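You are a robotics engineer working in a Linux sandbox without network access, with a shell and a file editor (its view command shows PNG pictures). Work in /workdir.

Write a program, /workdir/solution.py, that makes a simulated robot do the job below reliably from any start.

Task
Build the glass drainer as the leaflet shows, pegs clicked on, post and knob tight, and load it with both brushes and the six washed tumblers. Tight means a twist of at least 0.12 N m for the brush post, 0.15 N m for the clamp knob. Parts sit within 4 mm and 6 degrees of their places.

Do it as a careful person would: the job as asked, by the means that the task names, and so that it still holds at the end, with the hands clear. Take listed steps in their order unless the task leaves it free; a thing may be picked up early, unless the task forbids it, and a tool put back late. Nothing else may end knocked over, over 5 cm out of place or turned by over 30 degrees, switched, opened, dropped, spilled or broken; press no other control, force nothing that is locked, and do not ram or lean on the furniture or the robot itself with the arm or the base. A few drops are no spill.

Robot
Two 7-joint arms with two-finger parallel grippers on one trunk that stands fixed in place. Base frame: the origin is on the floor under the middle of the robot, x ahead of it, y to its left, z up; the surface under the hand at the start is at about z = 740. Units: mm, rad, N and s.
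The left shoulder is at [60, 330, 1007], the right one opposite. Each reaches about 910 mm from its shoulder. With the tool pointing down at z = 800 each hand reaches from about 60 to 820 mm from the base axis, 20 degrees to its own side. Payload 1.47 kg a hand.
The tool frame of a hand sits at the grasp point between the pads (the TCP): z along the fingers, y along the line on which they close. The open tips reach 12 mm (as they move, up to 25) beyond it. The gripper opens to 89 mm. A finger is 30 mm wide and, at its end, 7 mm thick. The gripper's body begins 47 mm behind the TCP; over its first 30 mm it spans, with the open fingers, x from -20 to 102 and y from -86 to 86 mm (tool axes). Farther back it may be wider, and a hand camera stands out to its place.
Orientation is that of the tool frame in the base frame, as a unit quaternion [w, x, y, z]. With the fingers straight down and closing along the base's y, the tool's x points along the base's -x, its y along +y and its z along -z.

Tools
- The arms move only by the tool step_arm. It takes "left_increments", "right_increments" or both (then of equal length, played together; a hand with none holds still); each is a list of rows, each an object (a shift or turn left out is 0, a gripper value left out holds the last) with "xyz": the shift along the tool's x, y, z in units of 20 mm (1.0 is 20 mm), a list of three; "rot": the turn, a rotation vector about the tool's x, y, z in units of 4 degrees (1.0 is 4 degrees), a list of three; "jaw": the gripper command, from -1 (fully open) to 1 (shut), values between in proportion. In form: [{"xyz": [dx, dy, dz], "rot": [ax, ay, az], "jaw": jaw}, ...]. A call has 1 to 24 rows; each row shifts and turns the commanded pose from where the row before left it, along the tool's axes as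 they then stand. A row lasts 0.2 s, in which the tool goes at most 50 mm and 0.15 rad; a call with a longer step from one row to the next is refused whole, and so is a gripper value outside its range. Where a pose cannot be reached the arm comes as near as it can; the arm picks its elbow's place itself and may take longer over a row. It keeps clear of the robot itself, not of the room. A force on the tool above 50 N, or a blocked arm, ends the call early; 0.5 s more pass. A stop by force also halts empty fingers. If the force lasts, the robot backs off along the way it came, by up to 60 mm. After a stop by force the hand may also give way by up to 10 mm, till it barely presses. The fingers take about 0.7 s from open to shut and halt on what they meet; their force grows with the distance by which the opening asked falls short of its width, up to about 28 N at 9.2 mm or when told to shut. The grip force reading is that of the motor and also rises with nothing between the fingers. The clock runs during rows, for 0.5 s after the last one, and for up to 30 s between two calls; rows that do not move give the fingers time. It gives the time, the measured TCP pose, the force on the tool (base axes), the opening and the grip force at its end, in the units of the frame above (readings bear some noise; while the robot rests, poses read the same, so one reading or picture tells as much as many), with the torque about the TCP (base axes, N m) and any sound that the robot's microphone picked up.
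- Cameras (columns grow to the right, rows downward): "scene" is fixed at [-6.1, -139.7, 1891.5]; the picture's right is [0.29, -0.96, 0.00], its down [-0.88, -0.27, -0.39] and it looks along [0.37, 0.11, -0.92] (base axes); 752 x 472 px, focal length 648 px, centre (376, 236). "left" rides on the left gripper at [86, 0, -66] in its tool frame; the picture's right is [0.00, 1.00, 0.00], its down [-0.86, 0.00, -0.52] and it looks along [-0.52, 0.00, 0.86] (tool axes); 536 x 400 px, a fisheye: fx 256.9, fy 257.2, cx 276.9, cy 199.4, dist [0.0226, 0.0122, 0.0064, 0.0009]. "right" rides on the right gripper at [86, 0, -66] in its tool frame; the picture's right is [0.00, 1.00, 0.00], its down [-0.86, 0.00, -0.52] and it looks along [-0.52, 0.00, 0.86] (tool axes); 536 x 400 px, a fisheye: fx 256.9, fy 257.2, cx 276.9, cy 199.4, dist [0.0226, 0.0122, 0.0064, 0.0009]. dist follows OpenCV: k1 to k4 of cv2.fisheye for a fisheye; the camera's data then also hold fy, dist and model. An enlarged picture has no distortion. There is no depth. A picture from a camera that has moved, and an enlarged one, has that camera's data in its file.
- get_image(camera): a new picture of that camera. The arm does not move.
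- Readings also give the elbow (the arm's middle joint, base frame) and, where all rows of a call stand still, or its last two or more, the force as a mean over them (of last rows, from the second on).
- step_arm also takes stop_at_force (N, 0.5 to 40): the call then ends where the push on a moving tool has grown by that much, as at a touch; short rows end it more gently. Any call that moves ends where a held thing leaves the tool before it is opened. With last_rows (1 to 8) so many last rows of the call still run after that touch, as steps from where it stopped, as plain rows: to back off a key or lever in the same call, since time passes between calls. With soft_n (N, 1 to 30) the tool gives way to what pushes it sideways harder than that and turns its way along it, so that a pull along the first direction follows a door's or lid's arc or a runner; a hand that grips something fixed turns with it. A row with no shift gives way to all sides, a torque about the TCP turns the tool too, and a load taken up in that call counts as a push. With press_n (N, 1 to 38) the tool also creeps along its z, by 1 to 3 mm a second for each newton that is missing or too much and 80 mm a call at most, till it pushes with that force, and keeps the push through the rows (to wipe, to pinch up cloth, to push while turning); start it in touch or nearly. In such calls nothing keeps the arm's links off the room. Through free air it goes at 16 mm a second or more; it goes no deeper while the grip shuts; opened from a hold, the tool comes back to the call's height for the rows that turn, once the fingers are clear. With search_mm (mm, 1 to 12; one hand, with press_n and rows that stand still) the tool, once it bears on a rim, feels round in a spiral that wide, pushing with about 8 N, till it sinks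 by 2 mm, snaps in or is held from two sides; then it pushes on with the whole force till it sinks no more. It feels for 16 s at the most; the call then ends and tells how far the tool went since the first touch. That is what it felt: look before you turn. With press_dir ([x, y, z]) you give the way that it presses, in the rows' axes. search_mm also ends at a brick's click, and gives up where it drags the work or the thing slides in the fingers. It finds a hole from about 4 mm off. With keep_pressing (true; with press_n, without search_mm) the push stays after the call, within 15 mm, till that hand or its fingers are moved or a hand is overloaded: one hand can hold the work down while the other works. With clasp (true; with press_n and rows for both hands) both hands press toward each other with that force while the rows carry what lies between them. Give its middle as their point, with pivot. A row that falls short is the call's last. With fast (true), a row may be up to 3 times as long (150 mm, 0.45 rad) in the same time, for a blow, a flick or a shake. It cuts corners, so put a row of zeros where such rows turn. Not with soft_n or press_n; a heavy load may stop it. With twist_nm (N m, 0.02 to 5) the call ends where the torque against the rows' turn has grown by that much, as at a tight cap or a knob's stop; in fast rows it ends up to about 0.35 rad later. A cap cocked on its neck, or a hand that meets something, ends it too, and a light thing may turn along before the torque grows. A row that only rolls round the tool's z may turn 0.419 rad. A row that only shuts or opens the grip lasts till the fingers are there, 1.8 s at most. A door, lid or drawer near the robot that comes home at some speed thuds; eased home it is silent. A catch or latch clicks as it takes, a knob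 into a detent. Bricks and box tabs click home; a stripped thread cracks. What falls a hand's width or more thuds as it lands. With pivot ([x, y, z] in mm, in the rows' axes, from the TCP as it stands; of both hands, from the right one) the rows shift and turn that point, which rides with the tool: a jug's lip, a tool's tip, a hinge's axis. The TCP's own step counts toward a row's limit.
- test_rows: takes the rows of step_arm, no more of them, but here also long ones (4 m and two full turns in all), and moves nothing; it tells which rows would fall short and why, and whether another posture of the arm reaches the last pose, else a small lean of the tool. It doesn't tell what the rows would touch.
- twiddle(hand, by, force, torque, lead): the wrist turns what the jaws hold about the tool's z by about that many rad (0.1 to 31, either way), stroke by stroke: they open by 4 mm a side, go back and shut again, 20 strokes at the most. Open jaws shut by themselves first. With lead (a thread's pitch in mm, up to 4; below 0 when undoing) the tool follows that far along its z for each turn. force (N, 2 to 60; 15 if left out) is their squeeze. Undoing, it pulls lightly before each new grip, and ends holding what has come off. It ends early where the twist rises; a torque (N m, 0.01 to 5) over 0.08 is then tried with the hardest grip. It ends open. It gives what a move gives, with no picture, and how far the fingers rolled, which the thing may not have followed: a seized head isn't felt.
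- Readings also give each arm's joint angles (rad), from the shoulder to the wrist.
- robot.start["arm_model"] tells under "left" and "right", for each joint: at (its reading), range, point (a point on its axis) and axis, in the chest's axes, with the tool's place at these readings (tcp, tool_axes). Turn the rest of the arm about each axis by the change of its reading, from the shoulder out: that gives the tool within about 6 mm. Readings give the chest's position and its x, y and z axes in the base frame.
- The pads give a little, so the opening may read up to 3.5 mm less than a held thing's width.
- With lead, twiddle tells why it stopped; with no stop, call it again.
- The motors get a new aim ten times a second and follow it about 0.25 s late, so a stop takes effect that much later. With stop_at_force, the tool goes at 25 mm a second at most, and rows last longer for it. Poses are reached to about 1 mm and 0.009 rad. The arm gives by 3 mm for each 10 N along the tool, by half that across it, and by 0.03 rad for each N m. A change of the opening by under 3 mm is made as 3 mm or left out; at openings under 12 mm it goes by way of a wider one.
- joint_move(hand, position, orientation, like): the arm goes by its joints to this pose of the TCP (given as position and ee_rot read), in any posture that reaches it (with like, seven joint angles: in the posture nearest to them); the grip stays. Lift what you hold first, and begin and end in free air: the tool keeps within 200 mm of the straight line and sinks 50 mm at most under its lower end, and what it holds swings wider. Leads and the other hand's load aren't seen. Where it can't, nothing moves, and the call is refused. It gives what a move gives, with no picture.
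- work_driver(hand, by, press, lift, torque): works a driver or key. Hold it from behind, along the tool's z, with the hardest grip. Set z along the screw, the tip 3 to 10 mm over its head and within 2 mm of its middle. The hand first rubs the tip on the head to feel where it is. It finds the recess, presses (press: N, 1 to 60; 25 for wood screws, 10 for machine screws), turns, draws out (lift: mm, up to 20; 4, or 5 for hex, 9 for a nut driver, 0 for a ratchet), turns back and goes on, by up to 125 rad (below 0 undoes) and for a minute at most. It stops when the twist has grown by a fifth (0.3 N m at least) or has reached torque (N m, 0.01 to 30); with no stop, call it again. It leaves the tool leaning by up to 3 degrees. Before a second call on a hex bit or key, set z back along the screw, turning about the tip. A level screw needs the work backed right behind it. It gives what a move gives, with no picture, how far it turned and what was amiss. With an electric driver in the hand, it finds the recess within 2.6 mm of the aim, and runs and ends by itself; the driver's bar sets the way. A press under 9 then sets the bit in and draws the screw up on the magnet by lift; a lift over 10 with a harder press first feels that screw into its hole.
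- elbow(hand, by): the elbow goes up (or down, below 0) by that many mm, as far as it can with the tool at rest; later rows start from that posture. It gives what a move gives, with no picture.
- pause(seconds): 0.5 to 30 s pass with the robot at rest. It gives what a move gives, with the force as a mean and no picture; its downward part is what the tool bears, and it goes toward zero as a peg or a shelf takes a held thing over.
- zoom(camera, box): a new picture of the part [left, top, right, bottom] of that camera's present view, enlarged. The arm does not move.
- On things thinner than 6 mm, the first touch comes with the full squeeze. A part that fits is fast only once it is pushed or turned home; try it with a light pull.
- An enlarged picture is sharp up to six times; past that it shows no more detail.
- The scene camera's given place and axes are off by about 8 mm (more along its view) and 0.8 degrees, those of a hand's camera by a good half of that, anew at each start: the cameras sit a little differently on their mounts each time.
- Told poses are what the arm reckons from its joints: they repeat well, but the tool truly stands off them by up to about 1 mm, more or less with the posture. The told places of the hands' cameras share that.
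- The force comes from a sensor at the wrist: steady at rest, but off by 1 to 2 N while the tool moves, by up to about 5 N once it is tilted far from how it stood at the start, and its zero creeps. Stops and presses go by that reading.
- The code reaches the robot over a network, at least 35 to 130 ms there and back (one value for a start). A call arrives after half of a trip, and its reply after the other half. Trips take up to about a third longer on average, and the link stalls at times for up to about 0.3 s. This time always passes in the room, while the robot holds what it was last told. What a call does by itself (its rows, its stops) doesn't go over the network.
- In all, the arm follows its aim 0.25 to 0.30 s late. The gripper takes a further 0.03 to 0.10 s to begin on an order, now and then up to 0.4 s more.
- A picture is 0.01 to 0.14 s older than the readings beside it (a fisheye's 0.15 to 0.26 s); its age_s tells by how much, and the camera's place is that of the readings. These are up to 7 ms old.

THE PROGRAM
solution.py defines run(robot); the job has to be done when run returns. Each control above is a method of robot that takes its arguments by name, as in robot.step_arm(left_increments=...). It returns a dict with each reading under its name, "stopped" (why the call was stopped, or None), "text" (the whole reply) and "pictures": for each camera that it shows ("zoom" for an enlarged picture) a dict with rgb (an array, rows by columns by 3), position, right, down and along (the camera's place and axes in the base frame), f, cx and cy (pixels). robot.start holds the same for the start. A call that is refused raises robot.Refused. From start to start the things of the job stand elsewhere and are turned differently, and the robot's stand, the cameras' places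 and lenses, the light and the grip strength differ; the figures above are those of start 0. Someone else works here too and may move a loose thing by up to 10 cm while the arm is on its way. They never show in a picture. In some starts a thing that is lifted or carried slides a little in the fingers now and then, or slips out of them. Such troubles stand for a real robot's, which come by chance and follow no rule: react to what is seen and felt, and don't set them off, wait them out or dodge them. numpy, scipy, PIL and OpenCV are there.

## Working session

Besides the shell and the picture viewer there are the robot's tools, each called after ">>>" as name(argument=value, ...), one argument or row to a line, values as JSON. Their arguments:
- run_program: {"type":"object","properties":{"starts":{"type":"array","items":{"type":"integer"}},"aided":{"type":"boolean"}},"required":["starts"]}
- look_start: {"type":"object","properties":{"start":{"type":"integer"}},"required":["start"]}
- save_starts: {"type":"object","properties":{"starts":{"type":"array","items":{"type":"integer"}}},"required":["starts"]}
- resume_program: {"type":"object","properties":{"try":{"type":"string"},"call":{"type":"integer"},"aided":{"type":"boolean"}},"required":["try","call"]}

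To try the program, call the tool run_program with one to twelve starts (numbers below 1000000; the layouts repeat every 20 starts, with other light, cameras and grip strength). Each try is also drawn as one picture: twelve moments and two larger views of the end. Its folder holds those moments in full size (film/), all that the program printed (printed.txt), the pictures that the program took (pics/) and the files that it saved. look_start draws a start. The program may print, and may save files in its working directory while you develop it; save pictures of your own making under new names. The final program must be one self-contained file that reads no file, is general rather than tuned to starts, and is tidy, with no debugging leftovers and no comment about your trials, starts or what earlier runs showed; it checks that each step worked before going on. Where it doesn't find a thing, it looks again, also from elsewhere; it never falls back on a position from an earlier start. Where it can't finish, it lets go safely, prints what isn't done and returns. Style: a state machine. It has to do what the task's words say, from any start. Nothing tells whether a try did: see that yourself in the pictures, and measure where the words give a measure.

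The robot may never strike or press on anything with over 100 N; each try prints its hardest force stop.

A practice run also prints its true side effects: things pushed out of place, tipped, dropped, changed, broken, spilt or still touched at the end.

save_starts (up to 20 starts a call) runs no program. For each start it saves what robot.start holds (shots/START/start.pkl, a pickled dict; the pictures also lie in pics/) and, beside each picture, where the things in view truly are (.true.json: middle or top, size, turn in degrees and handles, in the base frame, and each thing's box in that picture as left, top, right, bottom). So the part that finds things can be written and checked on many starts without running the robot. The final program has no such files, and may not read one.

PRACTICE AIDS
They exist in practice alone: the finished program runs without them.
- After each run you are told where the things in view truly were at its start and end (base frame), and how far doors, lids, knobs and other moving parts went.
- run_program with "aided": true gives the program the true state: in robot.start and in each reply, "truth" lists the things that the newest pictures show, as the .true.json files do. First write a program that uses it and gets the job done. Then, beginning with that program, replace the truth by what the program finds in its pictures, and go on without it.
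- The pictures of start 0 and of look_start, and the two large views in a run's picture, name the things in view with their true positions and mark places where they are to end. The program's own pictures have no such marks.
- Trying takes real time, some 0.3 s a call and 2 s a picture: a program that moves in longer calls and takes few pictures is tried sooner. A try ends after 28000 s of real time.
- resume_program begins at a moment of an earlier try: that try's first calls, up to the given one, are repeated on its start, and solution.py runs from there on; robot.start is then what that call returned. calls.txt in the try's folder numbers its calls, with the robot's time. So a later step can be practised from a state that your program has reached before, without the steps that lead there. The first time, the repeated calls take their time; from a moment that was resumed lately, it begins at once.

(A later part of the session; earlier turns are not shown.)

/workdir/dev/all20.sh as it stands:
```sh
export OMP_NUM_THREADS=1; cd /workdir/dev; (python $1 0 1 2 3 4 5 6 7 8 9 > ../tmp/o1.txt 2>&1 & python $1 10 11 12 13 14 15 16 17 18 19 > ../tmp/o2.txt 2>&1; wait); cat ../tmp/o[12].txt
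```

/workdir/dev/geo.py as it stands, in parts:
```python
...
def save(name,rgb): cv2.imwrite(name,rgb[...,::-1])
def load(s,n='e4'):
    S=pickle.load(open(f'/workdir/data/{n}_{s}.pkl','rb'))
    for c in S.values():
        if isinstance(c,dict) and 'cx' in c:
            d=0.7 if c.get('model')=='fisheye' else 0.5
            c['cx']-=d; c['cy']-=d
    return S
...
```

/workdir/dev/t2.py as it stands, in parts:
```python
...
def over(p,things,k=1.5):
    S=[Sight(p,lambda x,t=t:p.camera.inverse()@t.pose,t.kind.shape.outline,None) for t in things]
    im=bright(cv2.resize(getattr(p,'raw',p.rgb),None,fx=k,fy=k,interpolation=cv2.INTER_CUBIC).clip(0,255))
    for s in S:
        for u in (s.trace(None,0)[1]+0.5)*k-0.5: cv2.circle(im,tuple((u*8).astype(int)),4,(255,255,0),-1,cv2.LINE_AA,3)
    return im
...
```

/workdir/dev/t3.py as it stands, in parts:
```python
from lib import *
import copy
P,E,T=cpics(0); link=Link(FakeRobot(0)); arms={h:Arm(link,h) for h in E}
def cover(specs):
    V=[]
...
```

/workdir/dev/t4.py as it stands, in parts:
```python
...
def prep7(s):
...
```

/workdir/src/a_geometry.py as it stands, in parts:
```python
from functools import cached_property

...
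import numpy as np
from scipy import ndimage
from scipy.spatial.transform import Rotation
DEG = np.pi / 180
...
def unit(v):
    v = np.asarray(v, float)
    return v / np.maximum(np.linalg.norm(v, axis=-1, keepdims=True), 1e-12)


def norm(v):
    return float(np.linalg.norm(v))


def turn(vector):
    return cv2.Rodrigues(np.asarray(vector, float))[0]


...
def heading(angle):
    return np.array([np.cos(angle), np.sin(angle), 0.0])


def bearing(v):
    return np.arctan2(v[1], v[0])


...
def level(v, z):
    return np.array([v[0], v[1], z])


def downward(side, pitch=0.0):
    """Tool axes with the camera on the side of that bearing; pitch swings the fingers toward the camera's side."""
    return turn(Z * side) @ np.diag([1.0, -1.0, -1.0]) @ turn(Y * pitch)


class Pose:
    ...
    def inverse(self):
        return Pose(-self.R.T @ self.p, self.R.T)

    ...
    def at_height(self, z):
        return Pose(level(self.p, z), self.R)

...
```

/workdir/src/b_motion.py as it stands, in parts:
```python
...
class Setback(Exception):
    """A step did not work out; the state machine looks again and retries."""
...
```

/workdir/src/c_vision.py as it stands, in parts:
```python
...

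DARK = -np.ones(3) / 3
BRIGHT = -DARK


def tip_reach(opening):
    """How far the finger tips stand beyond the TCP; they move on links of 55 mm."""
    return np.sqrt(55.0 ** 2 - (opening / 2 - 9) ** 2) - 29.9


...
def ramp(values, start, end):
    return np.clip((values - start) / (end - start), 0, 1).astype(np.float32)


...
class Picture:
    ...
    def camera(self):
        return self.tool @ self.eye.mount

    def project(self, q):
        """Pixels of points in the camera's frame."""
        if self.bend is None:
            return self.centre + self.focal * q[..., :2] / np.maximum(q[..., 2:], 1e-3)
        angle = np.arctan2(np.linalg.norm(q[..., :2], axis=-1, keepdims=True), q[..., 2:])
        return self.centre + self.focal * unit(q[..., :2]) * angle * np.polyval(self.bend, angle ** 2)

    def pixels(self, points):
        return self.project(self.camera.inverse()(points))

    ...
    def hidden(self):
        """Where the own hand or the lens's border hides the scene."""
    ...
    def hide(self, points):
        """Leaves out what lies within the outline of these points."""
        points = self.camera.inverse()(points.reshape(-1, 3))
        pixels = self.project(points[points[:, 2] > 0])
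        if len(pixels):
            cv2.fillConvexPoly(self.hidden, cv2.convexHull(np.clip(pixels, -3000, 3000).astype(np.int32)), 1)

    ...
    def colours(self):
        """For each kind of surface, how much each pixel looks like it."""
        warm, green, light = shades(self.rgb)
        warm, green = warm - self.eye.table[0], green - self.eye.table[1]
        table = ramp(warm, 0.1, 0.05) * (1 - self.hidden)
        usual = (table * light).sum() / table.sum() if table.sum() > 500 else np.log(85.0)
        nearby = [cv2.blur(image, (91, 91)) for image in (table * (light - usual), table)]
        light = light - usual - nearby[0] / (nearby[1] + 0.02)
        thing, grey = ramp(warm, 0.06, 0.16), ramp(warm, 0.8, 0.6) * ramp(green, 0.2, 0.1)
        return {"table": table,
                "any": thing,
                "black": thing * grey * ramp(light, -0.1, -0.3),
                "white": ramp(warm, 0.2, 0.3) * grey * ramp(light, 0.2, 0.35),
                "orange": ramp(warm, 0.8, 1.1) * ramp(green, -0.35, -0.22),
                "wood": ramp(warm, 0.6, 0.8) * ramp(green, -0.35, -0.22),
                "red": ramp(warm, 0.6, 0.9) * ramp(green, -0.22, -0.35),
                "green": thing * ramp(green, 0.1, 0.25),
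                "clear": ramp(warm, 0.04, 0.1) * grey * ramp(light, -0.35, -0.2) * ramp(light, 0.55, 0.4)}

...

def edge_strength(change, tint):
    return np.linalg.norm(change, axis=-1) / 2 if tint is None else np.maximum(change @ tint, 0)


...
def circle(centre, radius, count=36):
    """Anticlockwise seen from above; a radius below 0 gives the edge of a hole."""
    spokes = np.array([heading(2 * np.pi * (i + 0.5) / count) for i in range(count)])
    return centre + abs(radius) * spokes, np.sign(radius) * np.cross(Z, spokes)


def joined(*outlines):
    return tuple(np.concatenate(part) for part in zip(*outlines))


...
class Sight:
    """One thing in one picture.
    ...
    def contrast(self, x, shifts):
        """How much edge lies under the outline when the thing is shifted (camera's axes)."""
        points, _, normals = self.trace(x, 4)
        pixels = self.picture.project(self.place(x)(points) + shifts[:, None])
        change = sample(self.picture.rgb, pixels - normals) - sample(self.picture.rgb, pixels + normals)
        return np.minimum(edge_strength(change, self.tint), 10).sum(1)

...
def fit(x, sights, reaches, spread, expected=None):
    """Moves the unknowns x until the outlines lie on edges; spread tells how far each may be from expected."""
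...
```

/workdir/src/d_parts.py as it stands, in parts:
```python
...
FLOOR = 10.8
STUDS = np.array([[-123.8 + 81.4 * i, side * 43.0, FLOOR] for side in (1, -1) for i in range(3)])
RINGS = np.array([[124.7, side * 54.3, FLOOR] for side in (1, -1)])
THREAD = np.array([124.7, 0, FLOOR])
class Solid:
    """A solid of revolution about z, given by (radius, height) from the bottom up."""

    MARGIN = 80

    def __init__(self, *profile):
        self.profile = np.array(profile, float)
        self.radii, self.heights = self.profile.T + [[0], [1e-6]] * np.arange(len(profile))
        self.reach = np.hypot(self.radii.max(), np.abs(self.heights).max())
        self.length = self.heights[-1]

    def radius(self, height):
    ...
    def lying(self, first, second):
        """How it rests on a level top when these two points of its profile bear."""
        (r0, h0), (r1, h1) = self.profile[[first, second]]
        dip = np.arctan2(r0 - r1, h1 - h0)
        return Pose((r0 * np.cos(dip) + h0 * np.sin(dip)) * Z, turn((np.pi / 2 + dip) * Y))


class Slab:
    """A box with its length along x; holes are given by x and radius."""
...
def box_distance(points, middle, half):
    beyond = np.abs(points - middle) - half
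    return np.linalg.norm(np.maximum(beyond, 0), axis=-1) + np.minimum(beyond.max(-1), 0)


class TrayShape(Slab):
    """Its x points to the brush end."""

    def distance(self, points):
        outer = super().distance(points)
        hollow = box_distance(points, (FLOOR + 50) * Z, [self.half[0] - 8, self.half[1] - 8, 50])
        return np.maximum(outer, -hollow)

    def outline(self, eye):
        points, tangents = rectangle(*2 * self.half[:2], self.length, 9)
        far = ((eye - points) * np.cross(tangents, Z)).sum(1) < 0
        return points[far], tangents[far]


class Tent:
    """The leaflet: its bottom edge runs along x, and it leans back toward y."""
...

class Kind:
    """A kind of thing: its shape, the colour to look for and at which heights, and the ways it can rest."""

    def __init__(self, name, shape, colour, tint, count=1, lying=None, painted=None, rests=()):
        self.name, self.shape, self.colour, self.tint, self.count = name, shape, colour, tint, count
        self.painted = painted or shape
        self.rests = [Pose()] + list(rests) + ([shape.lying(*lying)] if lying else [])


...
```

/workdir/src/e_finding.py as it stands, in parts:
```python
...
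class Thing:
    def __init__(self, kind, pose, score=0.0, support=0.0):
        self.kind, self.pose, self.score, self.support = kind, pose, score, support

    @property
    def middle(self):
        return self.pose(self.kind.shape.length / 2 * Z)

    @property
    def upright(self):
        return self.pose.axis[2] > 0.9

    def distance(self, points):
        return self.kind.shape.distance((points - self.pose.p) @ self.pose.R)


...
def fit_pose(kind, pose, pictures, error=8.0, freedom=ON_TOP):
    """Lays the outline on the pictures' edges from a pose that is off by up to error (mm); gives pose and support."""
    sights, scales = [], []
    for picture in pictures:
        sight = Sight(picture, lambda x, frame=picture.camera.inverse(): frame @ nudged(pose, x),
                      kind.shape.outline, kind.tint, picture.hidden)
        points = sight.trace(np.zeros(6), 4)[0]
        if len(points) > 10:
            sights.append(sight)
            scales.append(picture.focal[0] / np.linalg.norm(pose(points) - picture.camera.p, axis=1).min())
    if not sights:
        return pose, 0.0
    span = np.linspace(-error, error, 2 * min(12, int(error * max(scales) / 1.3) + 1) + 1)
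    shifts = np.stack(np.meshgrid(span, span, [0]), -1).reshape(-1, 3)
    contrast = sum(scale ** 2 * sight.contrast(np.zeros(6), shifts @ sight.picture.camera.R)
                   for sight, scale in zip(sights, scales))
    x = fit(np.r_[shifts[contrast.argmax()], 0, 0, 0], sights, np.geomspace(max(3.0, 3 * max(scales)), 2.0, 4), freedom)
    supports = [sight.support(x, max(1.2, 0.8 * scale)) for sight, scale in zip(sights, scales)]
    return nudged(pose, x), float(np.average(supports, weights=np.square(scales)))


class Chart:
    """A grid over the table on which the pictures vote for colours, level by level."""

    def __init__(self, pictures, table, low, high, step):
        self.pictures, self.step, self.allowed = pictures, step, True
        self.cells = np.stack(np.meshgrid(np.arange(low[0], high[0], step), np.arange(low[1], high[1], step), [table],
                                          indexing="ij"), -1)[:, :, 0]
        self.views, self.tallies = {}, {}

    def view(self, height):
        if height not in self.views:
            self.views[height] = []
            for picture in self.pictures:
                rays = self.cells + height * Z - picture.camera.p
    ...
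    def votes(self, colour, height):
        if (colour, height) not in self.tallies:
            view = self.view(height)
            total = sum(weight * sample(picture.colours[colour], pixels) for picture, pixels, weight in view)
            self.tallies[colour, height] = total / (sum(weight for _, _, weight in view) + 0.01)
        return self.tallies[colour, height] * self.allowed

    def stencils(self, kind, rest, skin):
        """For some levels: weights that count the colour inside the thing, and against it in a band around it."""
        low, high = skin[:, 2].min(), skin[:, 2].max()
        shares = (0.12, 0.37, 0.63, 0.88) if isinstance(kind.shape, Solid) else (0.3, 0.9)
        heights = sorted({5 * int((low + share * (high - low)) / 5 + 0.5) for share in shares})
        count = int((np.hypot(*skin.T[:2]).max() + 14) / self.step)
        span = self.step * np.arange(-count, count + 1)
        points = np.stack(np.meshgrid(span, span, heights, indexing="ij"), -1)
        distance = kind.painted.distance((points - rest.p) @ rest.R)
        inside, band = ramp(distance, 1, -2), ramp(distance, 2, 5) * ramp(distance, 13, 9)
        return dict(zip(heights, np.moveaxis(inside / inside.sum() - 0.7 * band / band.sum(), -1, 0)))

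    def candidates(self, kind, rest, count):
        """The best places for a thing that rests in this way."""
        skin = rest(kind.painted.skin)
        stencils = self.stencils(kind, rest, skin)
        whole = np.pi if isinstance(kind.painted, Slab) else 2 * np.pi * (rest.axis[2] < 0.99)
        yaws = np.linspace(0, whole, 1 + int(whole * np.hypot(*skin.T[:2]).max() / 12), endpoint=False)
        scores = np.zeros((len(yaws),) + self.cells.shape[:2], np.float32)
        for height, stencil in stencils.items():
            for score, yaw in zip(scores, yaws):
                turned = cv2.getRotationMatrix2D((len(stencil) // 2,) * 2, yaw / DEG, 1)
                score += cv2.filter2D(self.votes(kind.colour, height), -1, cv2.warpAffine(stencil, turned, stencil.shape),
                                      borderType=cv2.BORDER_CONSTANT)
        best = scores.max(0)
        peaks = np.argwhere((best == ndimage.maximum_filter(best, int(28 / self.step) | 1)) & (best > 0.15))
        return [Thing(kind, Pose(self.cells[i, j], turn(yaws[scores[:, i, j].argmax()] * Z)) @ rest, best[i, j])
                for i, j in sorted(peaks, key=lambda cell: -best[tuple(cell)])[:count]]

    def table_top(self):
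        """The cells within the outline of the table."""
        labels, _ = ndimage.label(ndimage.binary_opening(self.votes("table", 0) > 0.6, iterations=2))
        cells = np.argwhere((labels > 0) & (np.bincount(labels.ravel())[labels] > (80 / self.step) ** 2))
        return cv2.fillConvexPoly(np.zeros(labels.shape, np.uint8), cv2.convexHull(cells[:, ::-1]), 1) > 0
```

View /workdir/tmp/a.png

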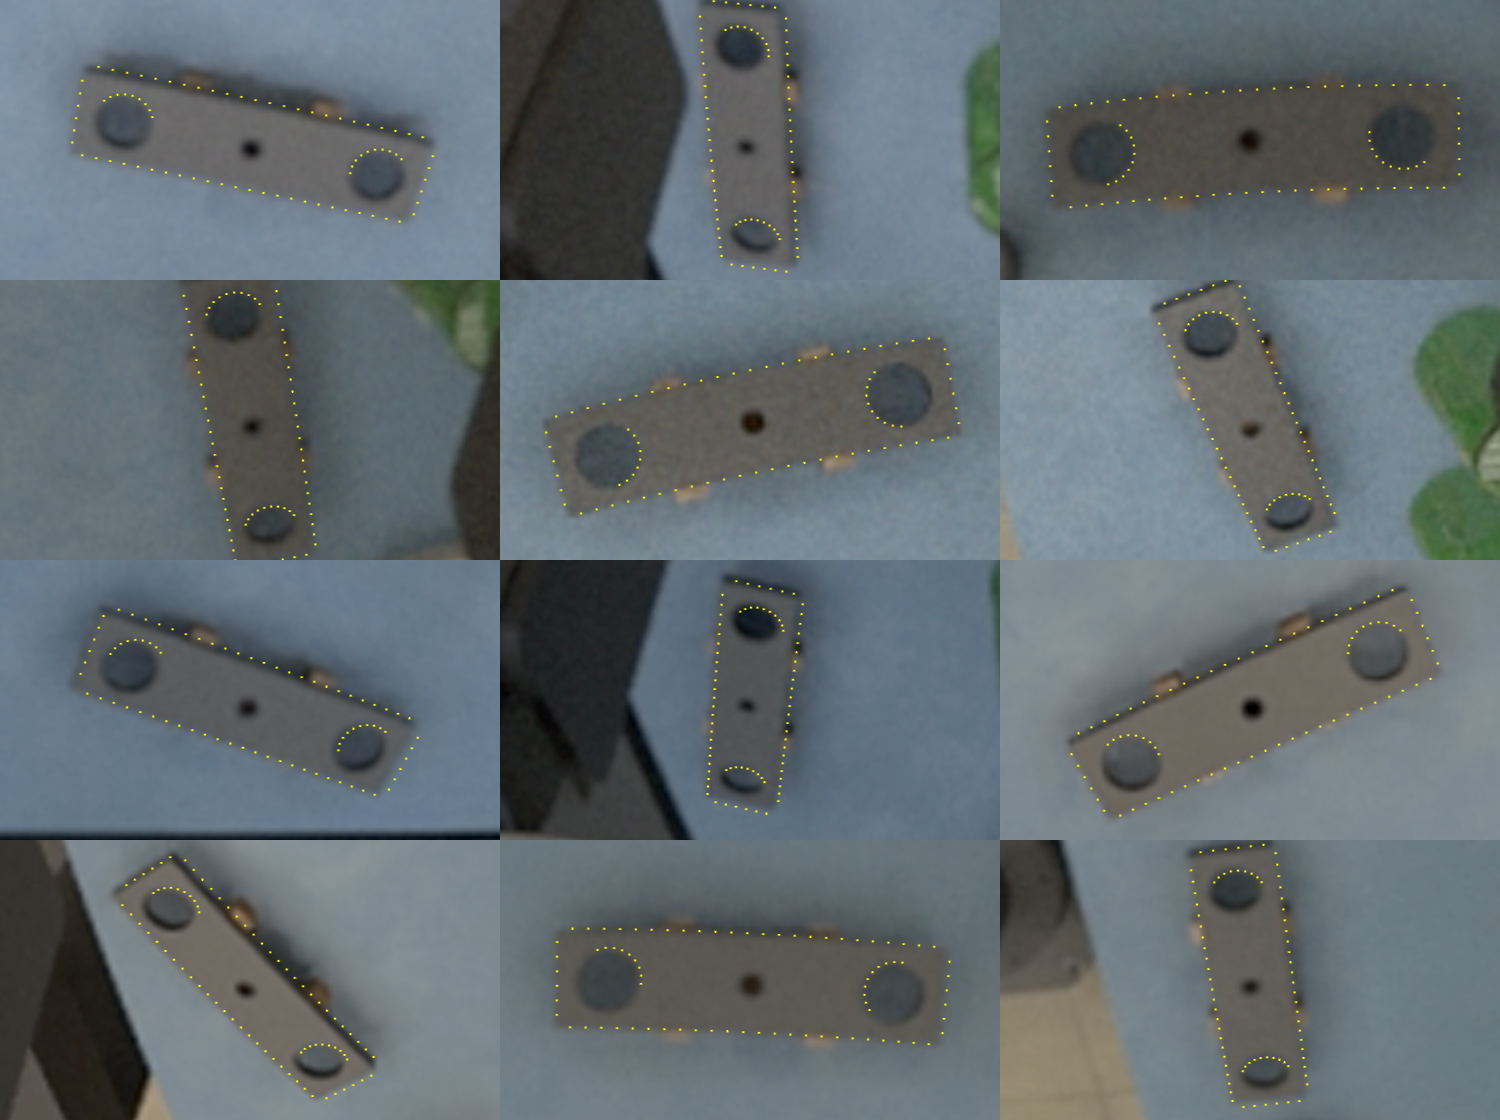

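```bash
cd /workdir && python - <<'E'
import re
def sub(f,a,b):
    s=open(f).read(); assert s.count(a)==1,(f,a,s.count(a)); open(f,'w').write(s.replace(a,b))
c='src/c_vision.py'
sub(c,'''DARK = -np.ones(3) / 3
BRIGHT = -DARK
''','''BRIGHT = np.ones((1, 3)) / 3
DARK = -BRIGHT
DARK_OR_GREY = np.vstack([DARK, [1, 0, -0.72]])
''')
sub(c,'np.maximum(change @ tint, 0)','(change @ tint.T).max(-1, initial=0)')
d='src/d_parts.py'
sub(d,'MARGIN = 80','MARGIN = 130')
s=open(d).read(); s=s[:s.index('class Kind:')]
s+='''class Grip:
    """The fingers across a part's axis, pitched from straight down that axis, with the tips bite mm past it."""

    def __init__(self, width, height, bite, pitch):
        R = downward(0, pitch)
        self.width, self.bite, self.pitch = width, bite, pitch
        self.pose = Pose(height * Z + (bite - tip_reach(width)) * R[:, 2], R)


def both_ways(degrees):
    return sorted({sign * angle * DEG for angle in degrees for sign in (1, -1)}, key=abs)


def grips(width, low, bite, *degrees):
    """Grips that leave the part free below the height low."""
    return [Grip(width, low + bite * max(np.cos(pitch), 0) + 15 * abs(np.sin(pitch)), bite, pitch)
            for pitch in both_ways(degrees)]


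class Kind:
    """A kind of thing.

    It is found by its colour (on the painted part of its shape) and by edges of its tint, in one of its rests.
    It is fitted with the tool pitched by tilt at most, and stands up by itself when let go at up to lean.
    """

    def __init__(self, name, shape, colour, tint, painted=None, rests=(), grips=(), tilt=0, lean=0):
        self.name, self.shape, self.colour, self.tint, self.painted = name, shape, colour, tint, painted or shape
        self.rests, self.grips, self.tilt, self.lean = [Pose(), *rests], grips, tilt * DEG, lean * DEG
        self.spins = [Pose(R=turn(angle * DEG * Z)) for angle in range(0, 360, 15 if isinstance(shape, Solid) else 180)]


HANDLE = ((4.4, 66), (10.7, 75), (10.7, 84), (15.4, 84), (15.4, 86.7), (8.7, 86.7), (8.7, 120), (7, 121.2))
PEG_SHAPE = Solid((20.9, 0), (20.9, 3), (6.8, 14), (6.8, 54), (4.8, 57))
POST_SHAPE = Solid((13.8, 0), (13.8, 3), (10, 11), (10, 104.7), (3.9, 104.7), (3.9, 123.8))
BRUSH_SHAPE = Solid((10.4, 0), (10.4, 44.7), (2, 44.7), (2, 66), *HANDLE)
TUMBLER_SHAPE = Solid((29.4, 0), (23.6, 80.5), (22, 82))

TRAY = Kind("tray", TrayShape(339.6, 183.7, 0, 18), "white", BRIGHT)
LEAFLET = Kind("leaflet", Tent(), "any", BRIGHT, painted=Slab(420, 195, -2, 2))
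BLOCK = Kind("block", Slab(175.5, 52, 0, 40), "wood", None)
RAIL = Kind("rail", Slab(12, 50, -13, 0), "wood", None)
PEG = Kind("peg", PEG_SHAPE, "black", DARK_OR_GREY, rests=[PEG_SHAPE.lying(1, 3)], tilt=26, lean=23,
           grips=grips(13.8, 17, 7, 0, 12, 25, 70, 78, 85, 95, 105)
           + [Grip(41.8, 1.5, 10, pitch) for pitch in both_ways((120, 135, 150, 165))])
CUP = Kind("cup", Solid((20.9, 0), (20.9, 22)), "orange", None, grips=grips(41.7, 10, 12, 0, 15, 30, 45), tilt=46)
POST = Kind("post", POST_SHAPE, "any", None, rests=[POST_SHAPE.lying(1, 3)],
            grips=grips(19.6, 75, 15, 0, 15, 30, 60, 75))
PLATE = Kind("plate", Slab(147.5, 37.5, 0, 6.5, ((-54, 12), (54, 12))), "black", DARK_OR_GREY, rests=[Pose(13 * Z)],
             grips=grips(38, -4, 8, 0, 12, 24, 36), tilt=37)
KNOB = Kind("knob", Solid((15, 0), (15.8, 1), (15.8, 16.2), (12.9, 18.6)), "black", DARK_OR_GREY,
            grips=grips(32, 4, 12, 0, 15, 30, 45))
BRUSH = Kind("brush", BRUSH_SHAPE, "red", None, painted=Solid(*HANDLE), rests=[BRUSH_SHAPE.lying(0, 6)],
             grips=grips(17.4, 92, 15, 0, 15, 30, 45, 60, 75), tilt=76)
GREEN, CLEAR = (Kind(colour + " tumbler", TUMBLER_SHAPE, colour, None, rests=[TUMBLER_SHAPE.lying(0, 1)],
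                     grips=grips(50.5, 55, 15, 0, 15, 30, 45, 60), tilt=61) for colour in ("green", "clear"))
'''
open(d,'w').write(s)
E
cat > src/g_scene.py <<'E'


# --------------------------------------------------------------------------- what stands on the table

TABLE_LOW, TABLE_HIGH = (130, -700), (1060, 700)
POST_SHOULDER = THREAD + 105.5 * Z
HOLES = [Pose([x, 0, PLATE.shape.length - 84]) for x, _ in PLATE.shape.holes]
ON_TRAY = (10, 10, 1, 0.01, 0.01, 5)


class Slot:
    """A place in the drainer. The part goes down into it by depth, and has found it once it is within catch."""

    def __init__(self, kind, place, depth, catch):
        self.kind, self.place, self.depth, self.catch, self.filled = kind, place, depth, catch, False


def leaflet_steps():
    """The slots in the tray's frame, in the order of the leaflet."""
    plate = Pose(POST_SHOULDER, turn(np.pi / 2 * Z))
    return ([Slot(PEG, Pose(stud), 12, 15) for stud in STUDS]
            + [Slot(CUP, Pose(ring), 4, 2.2) for ring in RINGS]
            + [Slot(POST, Pose(THREAD), 15, 10), Slot(PLATE, plate, 20, 6),
               Slot(KNOB, Pose(POST_SHOULDER + PLATE.shape.length * Z), 13, 11.2)]
            + [Slot(BRUSH, plate @ hole, 84, 8) for hole in HOLES]
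            + [Slot(GREEN if stud[1] > 0 else CLEAR, Pose(stud), 57, 6) for stud in STUDS])


def half_turned(pose):
    return pose @ Pose(R=turn(np.pi * Z))


def ring_support(tray, pictures):
    outline = joined(*[circle(level(ring, 14), radius) for ring in RINGS for radius in (25.7, 22.7)])
    return sum(Sight(picture, lambda x: picture.camera.inverse() @ tray, lambda eye: outline, None,
                     picture.hidden).support(None) for picture in pictures)


def stands_on(thing, other):
    return other.distance(level(thing.middle, other.pose.p[2]) + np.outer(np.arange(-20, 130, 4), Z)).min() < 3


def candidates_in(chart, wanted):
    things = [thing for kind, count in wanted.items() if count for rest in kind.rests
              for thing in chart.candidates(kind, rest, count + 3) if thing.score > 0.25]
    for thing in things:
        thing.pose, thing.support = fit_pose(thing.kind, thing.pose, chart.pictures)
    return things


def sift(candidates, wanted, known):
    """The best candidates that do not stand in one another; wanted gives the number for each kind."""
    found = []
    for thing in sorted(candidates, key=lambda thing: -thing.score * thing.support):
        if (thing.support > 0.3 and sum(other.kind is thing.kind for other in found) < wanted[thing.kind]
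                and not any(stands_on(thing, other) or stands_on(other, thing) for other in known + found)):
            found.append(thing)
    return found


class Scene:
    """What is known of the table, the drainer and the loose parts."""

    def __init__(self, table):
        self.table, self.border = table, None
        self.tray = self.leaflet = None
        self.blocks, self.rails, self.loose = [], [], []
        self.slots = leaflet_steps()

    def seat(self, slot):
        return self.tray.pose @ slot.place

    @property
    def fitted(self):
        return [Thing(slot.kind, self.seat(slot)) for slot in self.slots if slot.filled]

    @property
    def things(self):
        return [thing for thing in (self.tray, self.leaflet) if thing] + self.blocks + self.rails + self.loose + self.fitted

    def inset(self, points):
        """How far within the table's border the points lie."""
        corners, sides = self.border, np.roll(self.border, -1, axis=0) - self.border
        return ((points[..., None, :] - corners) * unit(np.cross(Z, sides))).sum(-1).min(-1)

    def ground(self, point):
        return self.table + FLOOR * (self.tray.kind.shape.covers(self.tray.pose.inverse()(point)))

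    def spot_tray(self, pictures):
        found = Chart(pictures, self.table, TABLE_LOW, TABLE_HIGH, 8).candidates(TRAY, Pose(), 1)
        if not found:
            raise Setback("the tray is not in sight")
        return found[0].pose

    def adopt_tray(self, pose, pictures):
        """Takes the tray's pose, with its x toward the end that has the rings."""
        self.tray = Thing(TRAY, max(pose, half_turned(pose), key=lambda end: ring_support(end, pictures)))
        self.table = pose.p[2]

    def track_tray(self, pictures, errors=(3, 15)):
        """Brings the tray's pose up to date; tells whether it was seen near its last place."""
        for picture in pictures:
            for thing in self.fitted + self.loose:
                picture.hide(thing.skin)
        for error in errors:
            pose, support = fit_pose(TRAY, self.tray.pose.at_height(self.table), pictures, error, ON_TRAY)
            if support > 0.6:
                self.tray.pose = pose
                return True
        return False

    def refind_tray(self, pictures):
        if not self.track_tray([copy_of(picture) for picture in pictures]):
            pose = self.spot_tray(pictures)
            self.tray.pose = max(pose, half_turned(pose), key=lambda end: end.R[:, 0] @ self.tray.pose.R[:, 0])
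            if not self.track_tray([copy_of(picture) for picture in pictures], (20,)):
                raise Setback("the tray's outline is not to be made out")

    def find_leaflet(self, pictures):
        chart = Chart(pictures, self.table, TABLE_LOW, TABLE_HIGH, 8)
        self.border = chart.table_border()
        chart.allowed = (self.inset(chart.cells) > 0) & (self.tray.distance(chart.cells) > 10) & (chart.votes("table", 0) < 0.1)
        found = chart.candidates(LEAFLET, Pose(), 3)
        for thing in found:
            facing = thing.pose if thing.pose.R[:, 1] @ thing.pose.p > 0 else half_turned(thing.pose)
            thing.pose, thing.support = fit_pose(LEAFLET, facing, pictures, 20)
        if not any(thing.support > 0.4 for thing in found):
            raise Setback("the leaflet is not in sight")
        self.leaflet = max(found, key=lambda thing: thing.support)

    def open_ground(self, points):
        """Whether the points lie on the table and not under or behind the leaflet."""
        local = self.leaflet.pose.inverse()(points)
        return (self.inset(points) > 0) & ((np.abs(local[..., 0]) > Tent.HALF[0]) | (local[..., 1] < Tent.FRONT[1]))

    def search(self, pictures, wanted, known, low=TABLE_LOW, high=TABLE_HIGH, step=4):
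        """Finds loose things on the table and, if some are still missing, on the tray's floor."""
        for picture in pictures:
            picture.hide(self.leaflet.skin)
        found = []
        for rise in (0, FLOOR):
            chart = Chart(pictures, self.table + rise, low, high, step)
            chart.allowed = self.open_ground(chart.cells) & (self.ground(chart.cells) == self.table + rise)
            missing = {kind: count - sum(thing.kind is kind for thing in found) for kind, count in wanted.items()}
            candidates = candidates_in(chart, missing)
            blocks = sift([thing for thing in candidates if thing.kind is BLOCK], missing, known)
            posts = self.posts_in(blocks, pictures) if missing.get(POST) else []
            missing[POST] = missing.get(POST, 0) - len(posts)
            found += blocks + posts + sift([thing for thing in candidates if thing.kind is not BLOCK], missing,
                                           known + found + blocks)
        return found

    @staticmethod
    def posts_in(blocks, pictures):
        fits = [fit_pose(POST, block.pose @ Pose([x, 0, 5.6]), pictures, 3) for block in blocks for x in (-60, 0, 60)]
        return [Thing(POST, pose, 1.0, support) for pose, support in sorted(fits, key=lambda fit: -fit[1])[:1]
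                if support > 0.42]

    def take_stock(self, pictures):
        """Finds afresh all that is not yet in the drainer."""
        if not self.leaflet:
            self.find_leaflet(pictures)
        wanted = Counter(slot.kind for slot in self.slots if not slot.filled)
        found = self.search(pictures, {BLOCK: 1, **wanted}, self.fitted)
        self.blocks = [thing for thing in found if thing.kind is BLOCK] or self.blocks
        self.loose = [thing for thing in found if thing.kind is not BLOCK]
        for thing in self.loose:
            self.note_rails(thing)

    def note_rails(self, thing):
        if thing.kind is PLATE and thing.pose.p[2] > self.ground(thing.pose.p) + 6:
            self.rails = [Thing(RAIL, thing.pose @ Pose(x * X)) for x in (-27.5, 27.5)]

    def note_plate(self, pose):
        """The brushes go where the plate's holes really are."""
        place = self.tray.pose.inverse() @ pose
        for slot, hole in zip([slot for slot in self.slots if slot.kind is BRUSH], HOLES):
            slot.place = place @ hole
E
python - <<'E'
def sub(f,a,b):
    s=open(f).read(); assert s.count(a)==1,(f,a,s.count(a)); open(f,'w').write(s.replace(a,b))
import os; os.chdir('/workdir')
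sub('src/a_geometry.py','from functools import cached_property','import copy\nfrom collections import Counter\nfrom functools import cached_property, lru_cache')
sub('src/c_vision.py','''def edge_strength(''','''def copy_of(picture):
    """The same picture with a mask of its own."""
    twin = copy.copy(picture)
    twin.hidden = picture.hidden.copy()
    return twin


def edge_strength(''')
sub('src/d_parts.py','''    """Its x points to the brush end."""

''','''    """Its x points to the brush end."""

    def covers(self, points):
        return np.all(np.abs(points[..., :2]) < self.half[:2], axis=-1)

''')
sub('src/d_parts.py','''        return np.maximum(outer, -hollow)
''','''        studs = box_distance(points[..., None, :], np.vstack([STUDS, THREAD]), [4, 4, 13]).min(-1)
        return np.minimum(np.maximum(outer, -hollow), studs)
''')
e='src/e_finding.py'
sub(e,'''    def distance(self, points):
        return self.kind''','''    @property
    def skin(self):
        return self.pose(self.kind.shape.skin)

    def distance(self, points):
        return self.kind''')
sub(e,'''    def table_top(self):
        """The cells within the outline of the table."""''','''    def table_border(self):
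        """The corners of the table's outline, anticlockwise."""''')
sub(e,'''        return cv2.fillConvexPoly(np.zeros(labels.shape, np.uint8), cv2.convexHull(cells[:, ::-1]), 1) > 0
''','''        return self.cells[tuple(cv2.convexHull(cells)[:, 0].T)]
''')
sub(e,'''    x = fit(np.r_[shifts[contrast.argmax()], 0, 0, 0]''','''    contrast *= 1 - 0.05 * (shifts ** 2).sum(1) / error ** 2
    x = fit(np.r_[shifts[contrast.argmax()], 0, 0, 0]''')
E
cat > dev/t8.py <<'E'
from t4 import *
def stock2(s):
    P,E,T=prep7(s); V=list(P.values()); t=time.time()
    sc=Scene(740); sc.adopt_tray(T,[p for p in V if p.bend is None]); sc.take_stock(V); F=sc.loose+sc.blocks
    old=pickle.load(open(f'/workdir/data/f7_{s}.pkl','rb'))
    diff=[f'{th.kind.name}@{th.pose.p}' for th in F if not any(n==th.kind.name and norm(p-th.pose.p)<4 for n,p,R in old)]
    print(s,f't{time.time()-t:.0f}',' '.join(f'{k.name[:3]}{sum(t.kind is k for t in F)}:{min([t.score for t in F if t.kind is k],default=0):.2f}/{min([t.support for t in F if t.kind is k],default=0):.2f}' for k in (BLOCK,PEG,CUP,POST,PLATE,KNOB,BRUSH,GREEN,CLEAR)),diff,flush=True)
    pickle.dump((sc.table,sc.border,[(t.kind.name,t.pose.p,t.pose.R) for t in sc.things]),open(f'/workdir/data/g7_{s}.pkl','wb'))
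    return P,sc
if __name__=='__main__':
    for s in map(int,sys.argv[1:]): stock2(s)
E
time bash dev/all20.sh t8.py
```

```text
Still running in the background as job /tmp/bash_jobs.1000/a3e9d8519a5b (pid 4234).
```

```bash
cd /workdir && cat tmp/o1.txt tmp/o2.txt
```

```text
0 t72 blo1:0.74/0.94 peg6:0.65/0.72 cup2:0.82/0.58 pos1:1.00/0.68 pla1:0.73/0.56 kno1:0.90/0.96 bru2:0.72/0.76 gre3:0.66/0.80 cle3:0.53/0.48 ['plate@[262.21 302.85 753.05]']
1 t69 blo1:0.82/0.94 peg6:0.70/0.82 cup2:0.78/0.66 pos1:1.00/0.61 pla1:0.80/0.79 kno1:0.85/1.00 bru2:0.72/0.94 gre3:0.64/0.82 cle3:0.52/0.54 []
2 t63 blo1:0.83/0.83 peg6:0.67/0.81 cup2:0.83/0.53 pos1:1.00/0.67 pla1:0.80/0.56 kno1:0.88/0.95 bru2:0.72/0.88 gre3:0.63/0.71 cle3:0.51/0.45 []
3 t68 blo1:0.83/0.91 peg6:0.69/0.88 cup2:0.81/0.60 pos1:1.00/0.66 pla1:0.79/0.94 kno1:0.86/0.98 bru2:0.73/0.90 gre3:0.64/0.72 cle3:0.48/0.59 []
4 t67 blo1:0.84/0.90 peg6:0.55/0.82 cup2:0.70/0.66 pos1:1.00/0.58 pla1:0.77/0.84 kno1:0.84/0.97 bru2:0.76/0.93 gre3:0.64/0.80 cle3:0.57/0.42 ['plate@[308.55 327.67 753.48]']
5 t63 blo1:0.80/0.92 peg6:0.70/0.88 cup2:0.81/0.59 pos1:1.00/0.63 pla1:0.82/0.85 kno1:0.89/0.95 bru2:0.74/0.92 gre3:0.64/0.71 cle3:0.55/0.52 []
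6 t58 blo1:0.78/0.95 peg6:0.67/0.86 cup2:0.84/0.63 pos1:1.00/0.62 pla1:0.76/0.84 kno1:0.89/1.00 bru2:0.73/0.86 gre3:0.64/0.83 cle3:0.54/0.54 []
7 t62 blo1:0.82/0.90 peg6:0.66/0.87 cup2:0.81/0.64 pos1:1.00/0.70 pla1:0.74/0.82 kno1:0.85/1.00 bru2:0.76/0.91 gre3:0.61/0.78 cle3:0.50/0.63 ['plate@[389.3  260.5  753.18]']
8 t56 blo1:0.82/0.95 peg6:0.70/0.90 cup2:0.86/0.67 pos1:1.00/0.68 pla1:0.80/0.79 kno1:0.88/1.00 bru2:0.75/0.91 gre3:0.62/0.71 cle3:0.56/0.52 ['plate@[462.05 322.69 753.01]']
9 t55 blo1:0.83/0.91 peg6:0.68/0.88 cup2:0.73/0.70 pos1:1.00/0.67 pla1:0.76/0.80 kno1:0.75/0.96 bru2:0.73/0.94 gre3:0.63/0.74 cle3:0.49/0.54 ['plate@[386.74 312.88 753.2 ]']
10 t75 blo1:0.81/0.96 peg6:0.69/0.86 cup2:0.83/0.62 pos1:1.00/0.68 pla1:0.82/0.86 kno1:0.89/0.97 bru2:0.74/0.93 gre3:0.63/0.82 cle3:0.52/0.66 ['plate@[449.38 374.45 752.96]']
11 t69 blo1:0.76/0.91 peg6:0.66/0.83 cup2:0.81/0.62 pos1:1.00/0.61 pla1:0.60/0.80 kno1:0.90/0.97 bru2:0.74/0.84 gre3:0.62/0.80 cle3:0.46/0.58 ['plate@[349.58 346.16 752.56]']
12 t64 blo1:0.76/0.89 peg6:0.69/0.85 cup2:0.71/0.62 pos1:1.00/0.63 pla1:0.79/0.85 kno1:0.85/1.00 bru2:0.73/0.90 gre3:0.62/0.71 cle3:0.54/0.57 ['plate@[295.25 312.03 752.75]']
13 t69 blo1:0.80/0.91 peg6:0.71/0.89 cup2:0.77/0.67 pos1:1.00/0.66 pla1:0.81/0.89 kno1:0.87/0.96 bru2:0.74/0.89 gre3:0.65/0.80 cle3:0.53/0.61 ['plate@[449.8  280.93 752.45]']
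14 t67 blo1:0.79/0.91 peg6:0.67/0.86 cup2:0.80/0.64 pos1:1.00/0.59 pla1:0.78/0.82 kno1:0.87/0.99 bru2:0.74/0.85 gre3:0.64/0.75 cle3:0.51/0.56 []
15 t64 blo1:0.79/0.82 peg6:0.68/0.77 cup2:0.85/0.57 pos1:1.00/0.63 pla1:0.73/0.55 kno1:0.87/0.98 bru2:0.71/0.87 gre3:0.60/0.75 cle3:0.48/0.56 []
16 t61 blo1:0.79/0.93 peg6:0.62/0.86 cup2:0.86/0.61 pos1:1.00/0.68 pla1:0.79/0.92 kno1:0.85/0.97 bru2:0.74/0.89 gre3:0.64/0.80 cle3:0.51/0.55 ['plate@[375.85 267.48 752.81]']
17 t64 blo1:0.82/0.91 peg6:0.68/0.92 cup2:0.86/0.62 pos1:1.00/0.62 pla1:0.71/0.76 kno1:0.84/0.99 bru2:0.72/0.94 gre3:0.62/0.71 cle3:0.52/0.47 ['plate@[250.26 238.26 752.44]']
18 t54 blo1:0.77/0.85 peg6:0.69/0.82 cup2:0.83/0.65 pos1:1.00/0.69 pla1:0.79/0.62 kno1:0.86/1.00 bru2:0.77/0.89 gre3:0.63/0.75 cle3:0.50/0.57 ['plate@[372.98 448.15 753.05]']
19 t54 blo1:0.80/0.91 peg6:0.67/0.89 cup2:0.85/0.61 pos1:1.00/0.69 pla1:0.76/0.86 kno1:0.89/1.00 bru2:0.75/0.93 gre3:0.64/0.77 cle3:0.47/0.56 ['plate@[451.53 372.66 753.07]']
```

```bash
cd /workdir/dev && OMP_NUM_THREADS=1 python -m cProfile -s tottime t8.py 0 | head -24
```

```text
0 t65 blo1:0.74/0.94 peg6:0.65/0.72 cup2:0.82/0.58 pos1:1.00/0.68 pla1:0.73/0.56 kno1:0.90/0.96 bru2:0.72/0.76 gre3:0.66/0.80 cle3:0.53/0.48 ['plate@[262.21 302.85 753.05]']
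         6146253 function calls (6130050 primitive calls) in 66.115 seconds

   Ordered by: internal time

   ncalls  tottime  percall  cumtime  percall filename:lineno(function)
     1213   37.071    0.031   37.071    0.031 {filter2D}
    22957    3.475    0.000    6.600    0.000 c_vision.py:85(project)
       43    2.934    0.068    9.617    0.224 e_finding.py:63(view)
     3198    2.523    0.001    8.382    0.003 d_parts.py:43(outline)
    91624    2.236    0.000    2.236    0.000 {method 'reduce' of 'numpy.ufunc' objects}
    64266    1.436    0.000    2.533    0.000 _linalg.py:2623(norm)
   418788    1.151    0.000    1.474    0.000 a_geometry.py:41(heading)
     8090    1.094    0.000    1.094    0.000 {remap}
        3    0.970    0.323    1.044    0.348 g_scene.py:81(inset)
    19190    0.764    0.000    0.764    0.000 {Rodrigues}
    27923    0.641    0.000    2.057    0.000 numeric.py:1556(cross)
    13820    0.604    0.000    0.715    0.000 _polynomial_impl.py:711(polyval)
   565623    0.571    0.000    0.571    0.000 {built-in method numpy.array}
    42939    0.542    0.000    1.948    0.000 a_geometry.py:16(unit)
       16    0.516    0.032   48.430    3.027 e_finding.py:93(candidates)
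   168109    0.507    0.000    0.773    0.000 numeric.py:1420(normalize_axis_tuple)
    16076    0.476    0.000    3.308    0.000 c_vision.py:196(circle)
    83801    0.349    0.000    1.275    0.000 numeric.py:1482(moveaxis)
```

```bash
cd /workdir && cat > dev/ed.py <<'E'
import os; os.chdir('/workdir')
def sub(f,a,b):
    import glob; f=glob.glob(f'src/{f}*')[0] if len(f)==1 else f
    s=open(f).read(); assert s.count(a)==1,(f,a,s.count(a)); open(f,'w').write(s.replace(a,b))
E
python - <<'E'
import sys; sys.path.insert(0,'/workdir/dev'); from ed import *
sub('a','from scipy import ndimage','from scipy import fft, ndimage')
sub('c','''    spokes = np.array([heading(2 * np.pi * (i + 0.5) / count) for i in range(count)])
    return centre + abs(radius) * spokes, np.sign(radius) * np.cross(Z, spokes)''','''    angles = 2 * np.pi * (np.arange(count) + 0.5) / count
    spokes = np.outer(np.cos(angles), X) + np.outer(np.sin(angles), Y)
    return centre + abs(radius) * spokes, np.sign(radius) * spokes[:, [1, 0, 2]] * [-1, 1, 0]''')
sub('c','''        angle = np.arctan2(np.linalg.norm(q[..., :2], axis=-1, keepdims=True), q[..., 2:])
        return self.centre + self.focal * unit(q[..., :2]) * angle * np.polyval(self.bend, angle ** 2)''','''        aside = np.hypot(q[..., :1], q[..., 1:2]) + 1e-9
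        angle = np.arctan2(aside, q[..., 2:])
        return self.centre + self.focal * q[..., :2] * (angle / aside * np.polyval(self.bend, angle ** 2))''')
sub('c','''                "white":''','''                "dull": thing * grey * ramp(light, 0.3, 0.15),
                "white":''')
sub('d','((-54, 12), (54, 12))), "black"','((-54, 12), (54, 12))), "dull"')
sub('e','''        heights = sorted({5 * int((low + share * (high - low)) / 5 + 0.5) for share in shares})
''','''        heights = sorted({min(self.LEVELS, key=lambda z: abs(low + share * (high - low) - z)) for share in shares})
''')
sub('e','''level by level."""

''','''level by level."""

    LEVELS = 0, 5, 10, 15, 20, 30, 40, 50, 60, 75, 85, 100, 115

''')
sub('e','''        scores = np.zeros((len(yaws),) + self.cells.shape[:2], np.float32)
        for height, stencil in stencils.items():
            for score, yaw in zip(scores, yaws):
                turned = cv2.getRotationMatrix2D((len(stencil) // 2,) * 2, yaw / DEG, 1)
                score += cv2.filter2D(self.votes(kind.colour, height), -1, cv2.warpAffine(stencil, turned, stencil.shape),
                                      borderType=cv2.BORDER_CONSTANT)
        best''','''        scores = np.array(correlate([self.votes(kind.colour, height) for height in stencils], list(stencils.values()), yaws))
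        best''')
sub('e','''class Chart:''','''def correlate(layers, stencils, yaws):
    """For each yaw: the sum over the layers of their correlation with the turned stencils."""
    (rows, columns), size = layers[0].shape, len(stencils[0])
    shape, middle = [fft.next_fast_len(n + size, True) for n in (rows, columns)], size // 2
    spectra = fft.rfft2(np.float32(layers), shape)
    for yaw in yaws:
        turning = cv2.getRotationMatrix2D((middle, middle), yaw / DEG + 180, 1)
        turned = np.float32([cv2.warpAffine(stencil, turning, (size, size)) for stencil in stencils])
        yield fft.irfft2((spectra * fft.rfft2(turned, shape)).sum(0), shape)[middle:middle + rows, middle:middle + columns]


class Chart:''')
sub('e','scores = np.array(correlate([self.votes(kind.colour, height) for height in stencils], list(stencils.values()), yaws))','''layers = [self.votes(kind.colour, height) for height in stencils]
        scores = np.array(list(correlate(layers, list(stencils.values()), yaws)))''')
sub('g','thing.pose, thing.support = fit_pose(thing.kind, thing.pose, chart.pictures)','thing.pose, thing.support = fit_pose(thing.kind, thing.pose, chart.pictures, 12 if thing.kind is PLATE else 8)')
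sub('g','''        corners, sides = self.border, np.roll(self.border, -1, axis=0) - self.border
        return ((points[..., None, :] - corners) * unit(np.cross(Z, sides))).sum(-1).min(-1)''','''        inward = unit(np.cross(Z, np.roll(self.border, -1, axis=0) - self.border))
        return (points @ inward.T - (self.border * inward).sum(1)).min(-1)''')
E
cd dev;  OMP_NUM_THREADS=1 python -m cProfile -s tottime t8.py 0 | head -16; OMP_NUM_THREADS=1 python t8.py 2 15 18 7
```

```text
0 t18 blo1:0.72/0.94 peg6:0.66/0.72 cup2:0.82/0.58 pos1:1.00/0.68 pla1:0.71/0.56 kno1:0.90/0.96 bru2:0.72/0.76 gre3:0.66/0.80 cle3:0.53/0.48 ['plate@[261.63 303.14 753.05]']
         3990142 function calls (3973712 primitive calls) in 19.009 seconds

   Ordered by: internal time

   ncalls  tottime  percall  cumtime  percall filename:lineno(function)
     3192    2.584    0.001    6.160    0.002 d_parts.py:43(outline)
      397    1.446    0.004    1.446    0.004 {built-in method scipy.fft._pocketfft.pypocketfft.r2c}
    22792    1.335    0.000    2.160    0.000 c_vision.py:85(project)
    63940    1.108    0.000    1.108    0.000 {method 'reduce' of 'numpy.ufunc' objects}
     8043    0.850    0.000    0.850    0.000 {remap}
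    19103    0.738    0.000    0.738    0.000 {Rodrigues}
       47    0.622    0.013    2.675    0.057 e_finding.py:76(view)
    13864    0.567    0.000    0.821    0.000 _polynomial_impl.py:711(polyval)
    16016    0.515    0.000    0.748    0.000 c_vision.py:198(circle)
   130787    0.397    0.000    0.397    0.000 {built-in method numpy.array}
2 t13 blo1:0.83/0.83 peg6:0.67/0.81 cup2:0.83/0.53 pos1:1.00/0.67 pla1:0.74/0.54 kno1:0.88/0.95 bru2:0.72/0.88 gre3:0.63/0.71 cle3:0.52/0.45 []
15 t13 blo1:0.79/0.82 peg6:0.69/0.77 cup2:0.85/0.57 pos1:1.00/0.63 pla1:0.75/0.54 kno1:0.87/0.98 bru2:0.71/0.87 gre3:0.60/0.74 cle3:0.48/0.56 []
18 t15 blo1:0.76/0.85 peg6:0.70/0.82 cup2:0.83/0.65 pos1:1.00/0.69 pla1:0.76/0.62 kno1:0.86/1.00 bru2:0.77/0.89 gre3:0.63/0.75 cle3:0.51/0.57 ['plate@[372.98 448.15 753.05]']
7 t15 blo1:0.81/0.90 peg6:0.66/0.87 cup2:0.81/0.64 pos1:1.00/0.70 pla1:0.78/0.82 kno1:0.85/1.00 bru2:0.76/0.91 gre3:0.61/0.78 cle3:0.51/0.62 ['plate@[389.3  260.5  753.18]']
```

```bash
cd /workdir/dev && rm -f ../tmp/*.png && cat > t7.py <<'E'
from t4 import *
ims=[]
for s in (0,2,15,18):
    P,E,T=prep7(s); V=list(P.values())
    n,p,R=[f for f in pickle.load(open(f'/workdir/data/g7_{s}.pkl','rb'))[2] if f[0]=='plate'][0]
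    q=Pose(p,R); o=[]
    for i in range(3):
        q2,sup=fit_pose(PLATE,q if i==0 else q2,V,8); o.append((q2.p.round(1),round(bearing(q2.R[:,0])/DEG,1),round(sup,2)))
    print(s,p,bearing(R[:,0])/DEG,o)
    for k in ('s0_left','s3_left','s1_left'):
        im=over(P[k],[Thing(PLATE,q)],4); u=(P[k].pixels(q.p)*4).astype(int); u=np.clip(u,[250,140],[536*4-250,1600-140])
        ims.append(im[u[1]-140:u[1]+140,u[0]-250:u[0]+250])
save('../tmp/a.png',np.vstack([np.hstack(ims[i:i+3]) for i in range(0,12,3)]))
E
python t7.py
```

```text
0 [261.63 303.14 753.05] 80.4077102349145 [(array([262.1, 302.9, 753. ]), np.float64(80.8), 0.55), (array([261.5, 303.1, 753. ]), np.float64(80.3), 0.56), (array([262.1, 302.8, 753. ]), np.float64(80.8), 0.55)]
2 [339.07 376.55 753.42] 106.75990449064845 [(array([339.1, 376.4, 753.4]), np.float64(106.8), 0.55), (array([339.1, 376.5, 753.4]), np.float64(106.8), 0.58), (array([339.1, 376.5, 753.4]), np.float64(106.8), 0.55)]
15 [479.14 278.05 753.04] 72.09639182486575 [(array([479.2, 278.1, 753. ]), np.float64(72.1), 0.55), (array([479.1, 278.1, 753. ]), np.float64(72.0), 0.54), (array([479.1, 278.1, 753. ]), np.float64(72.1), 0.55)]
18 [372.98 448.15 753.05] 98.67831495650697 [(array([373.1, 448.3, 753.1]), np.float64(98.7), 0.63), (array([373.2, 448.3, 753.1]), np.float64(98.7), 0.64), (array([373.2, 448.3, 753.1]), np.float64(98.7), 0.63)]
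```

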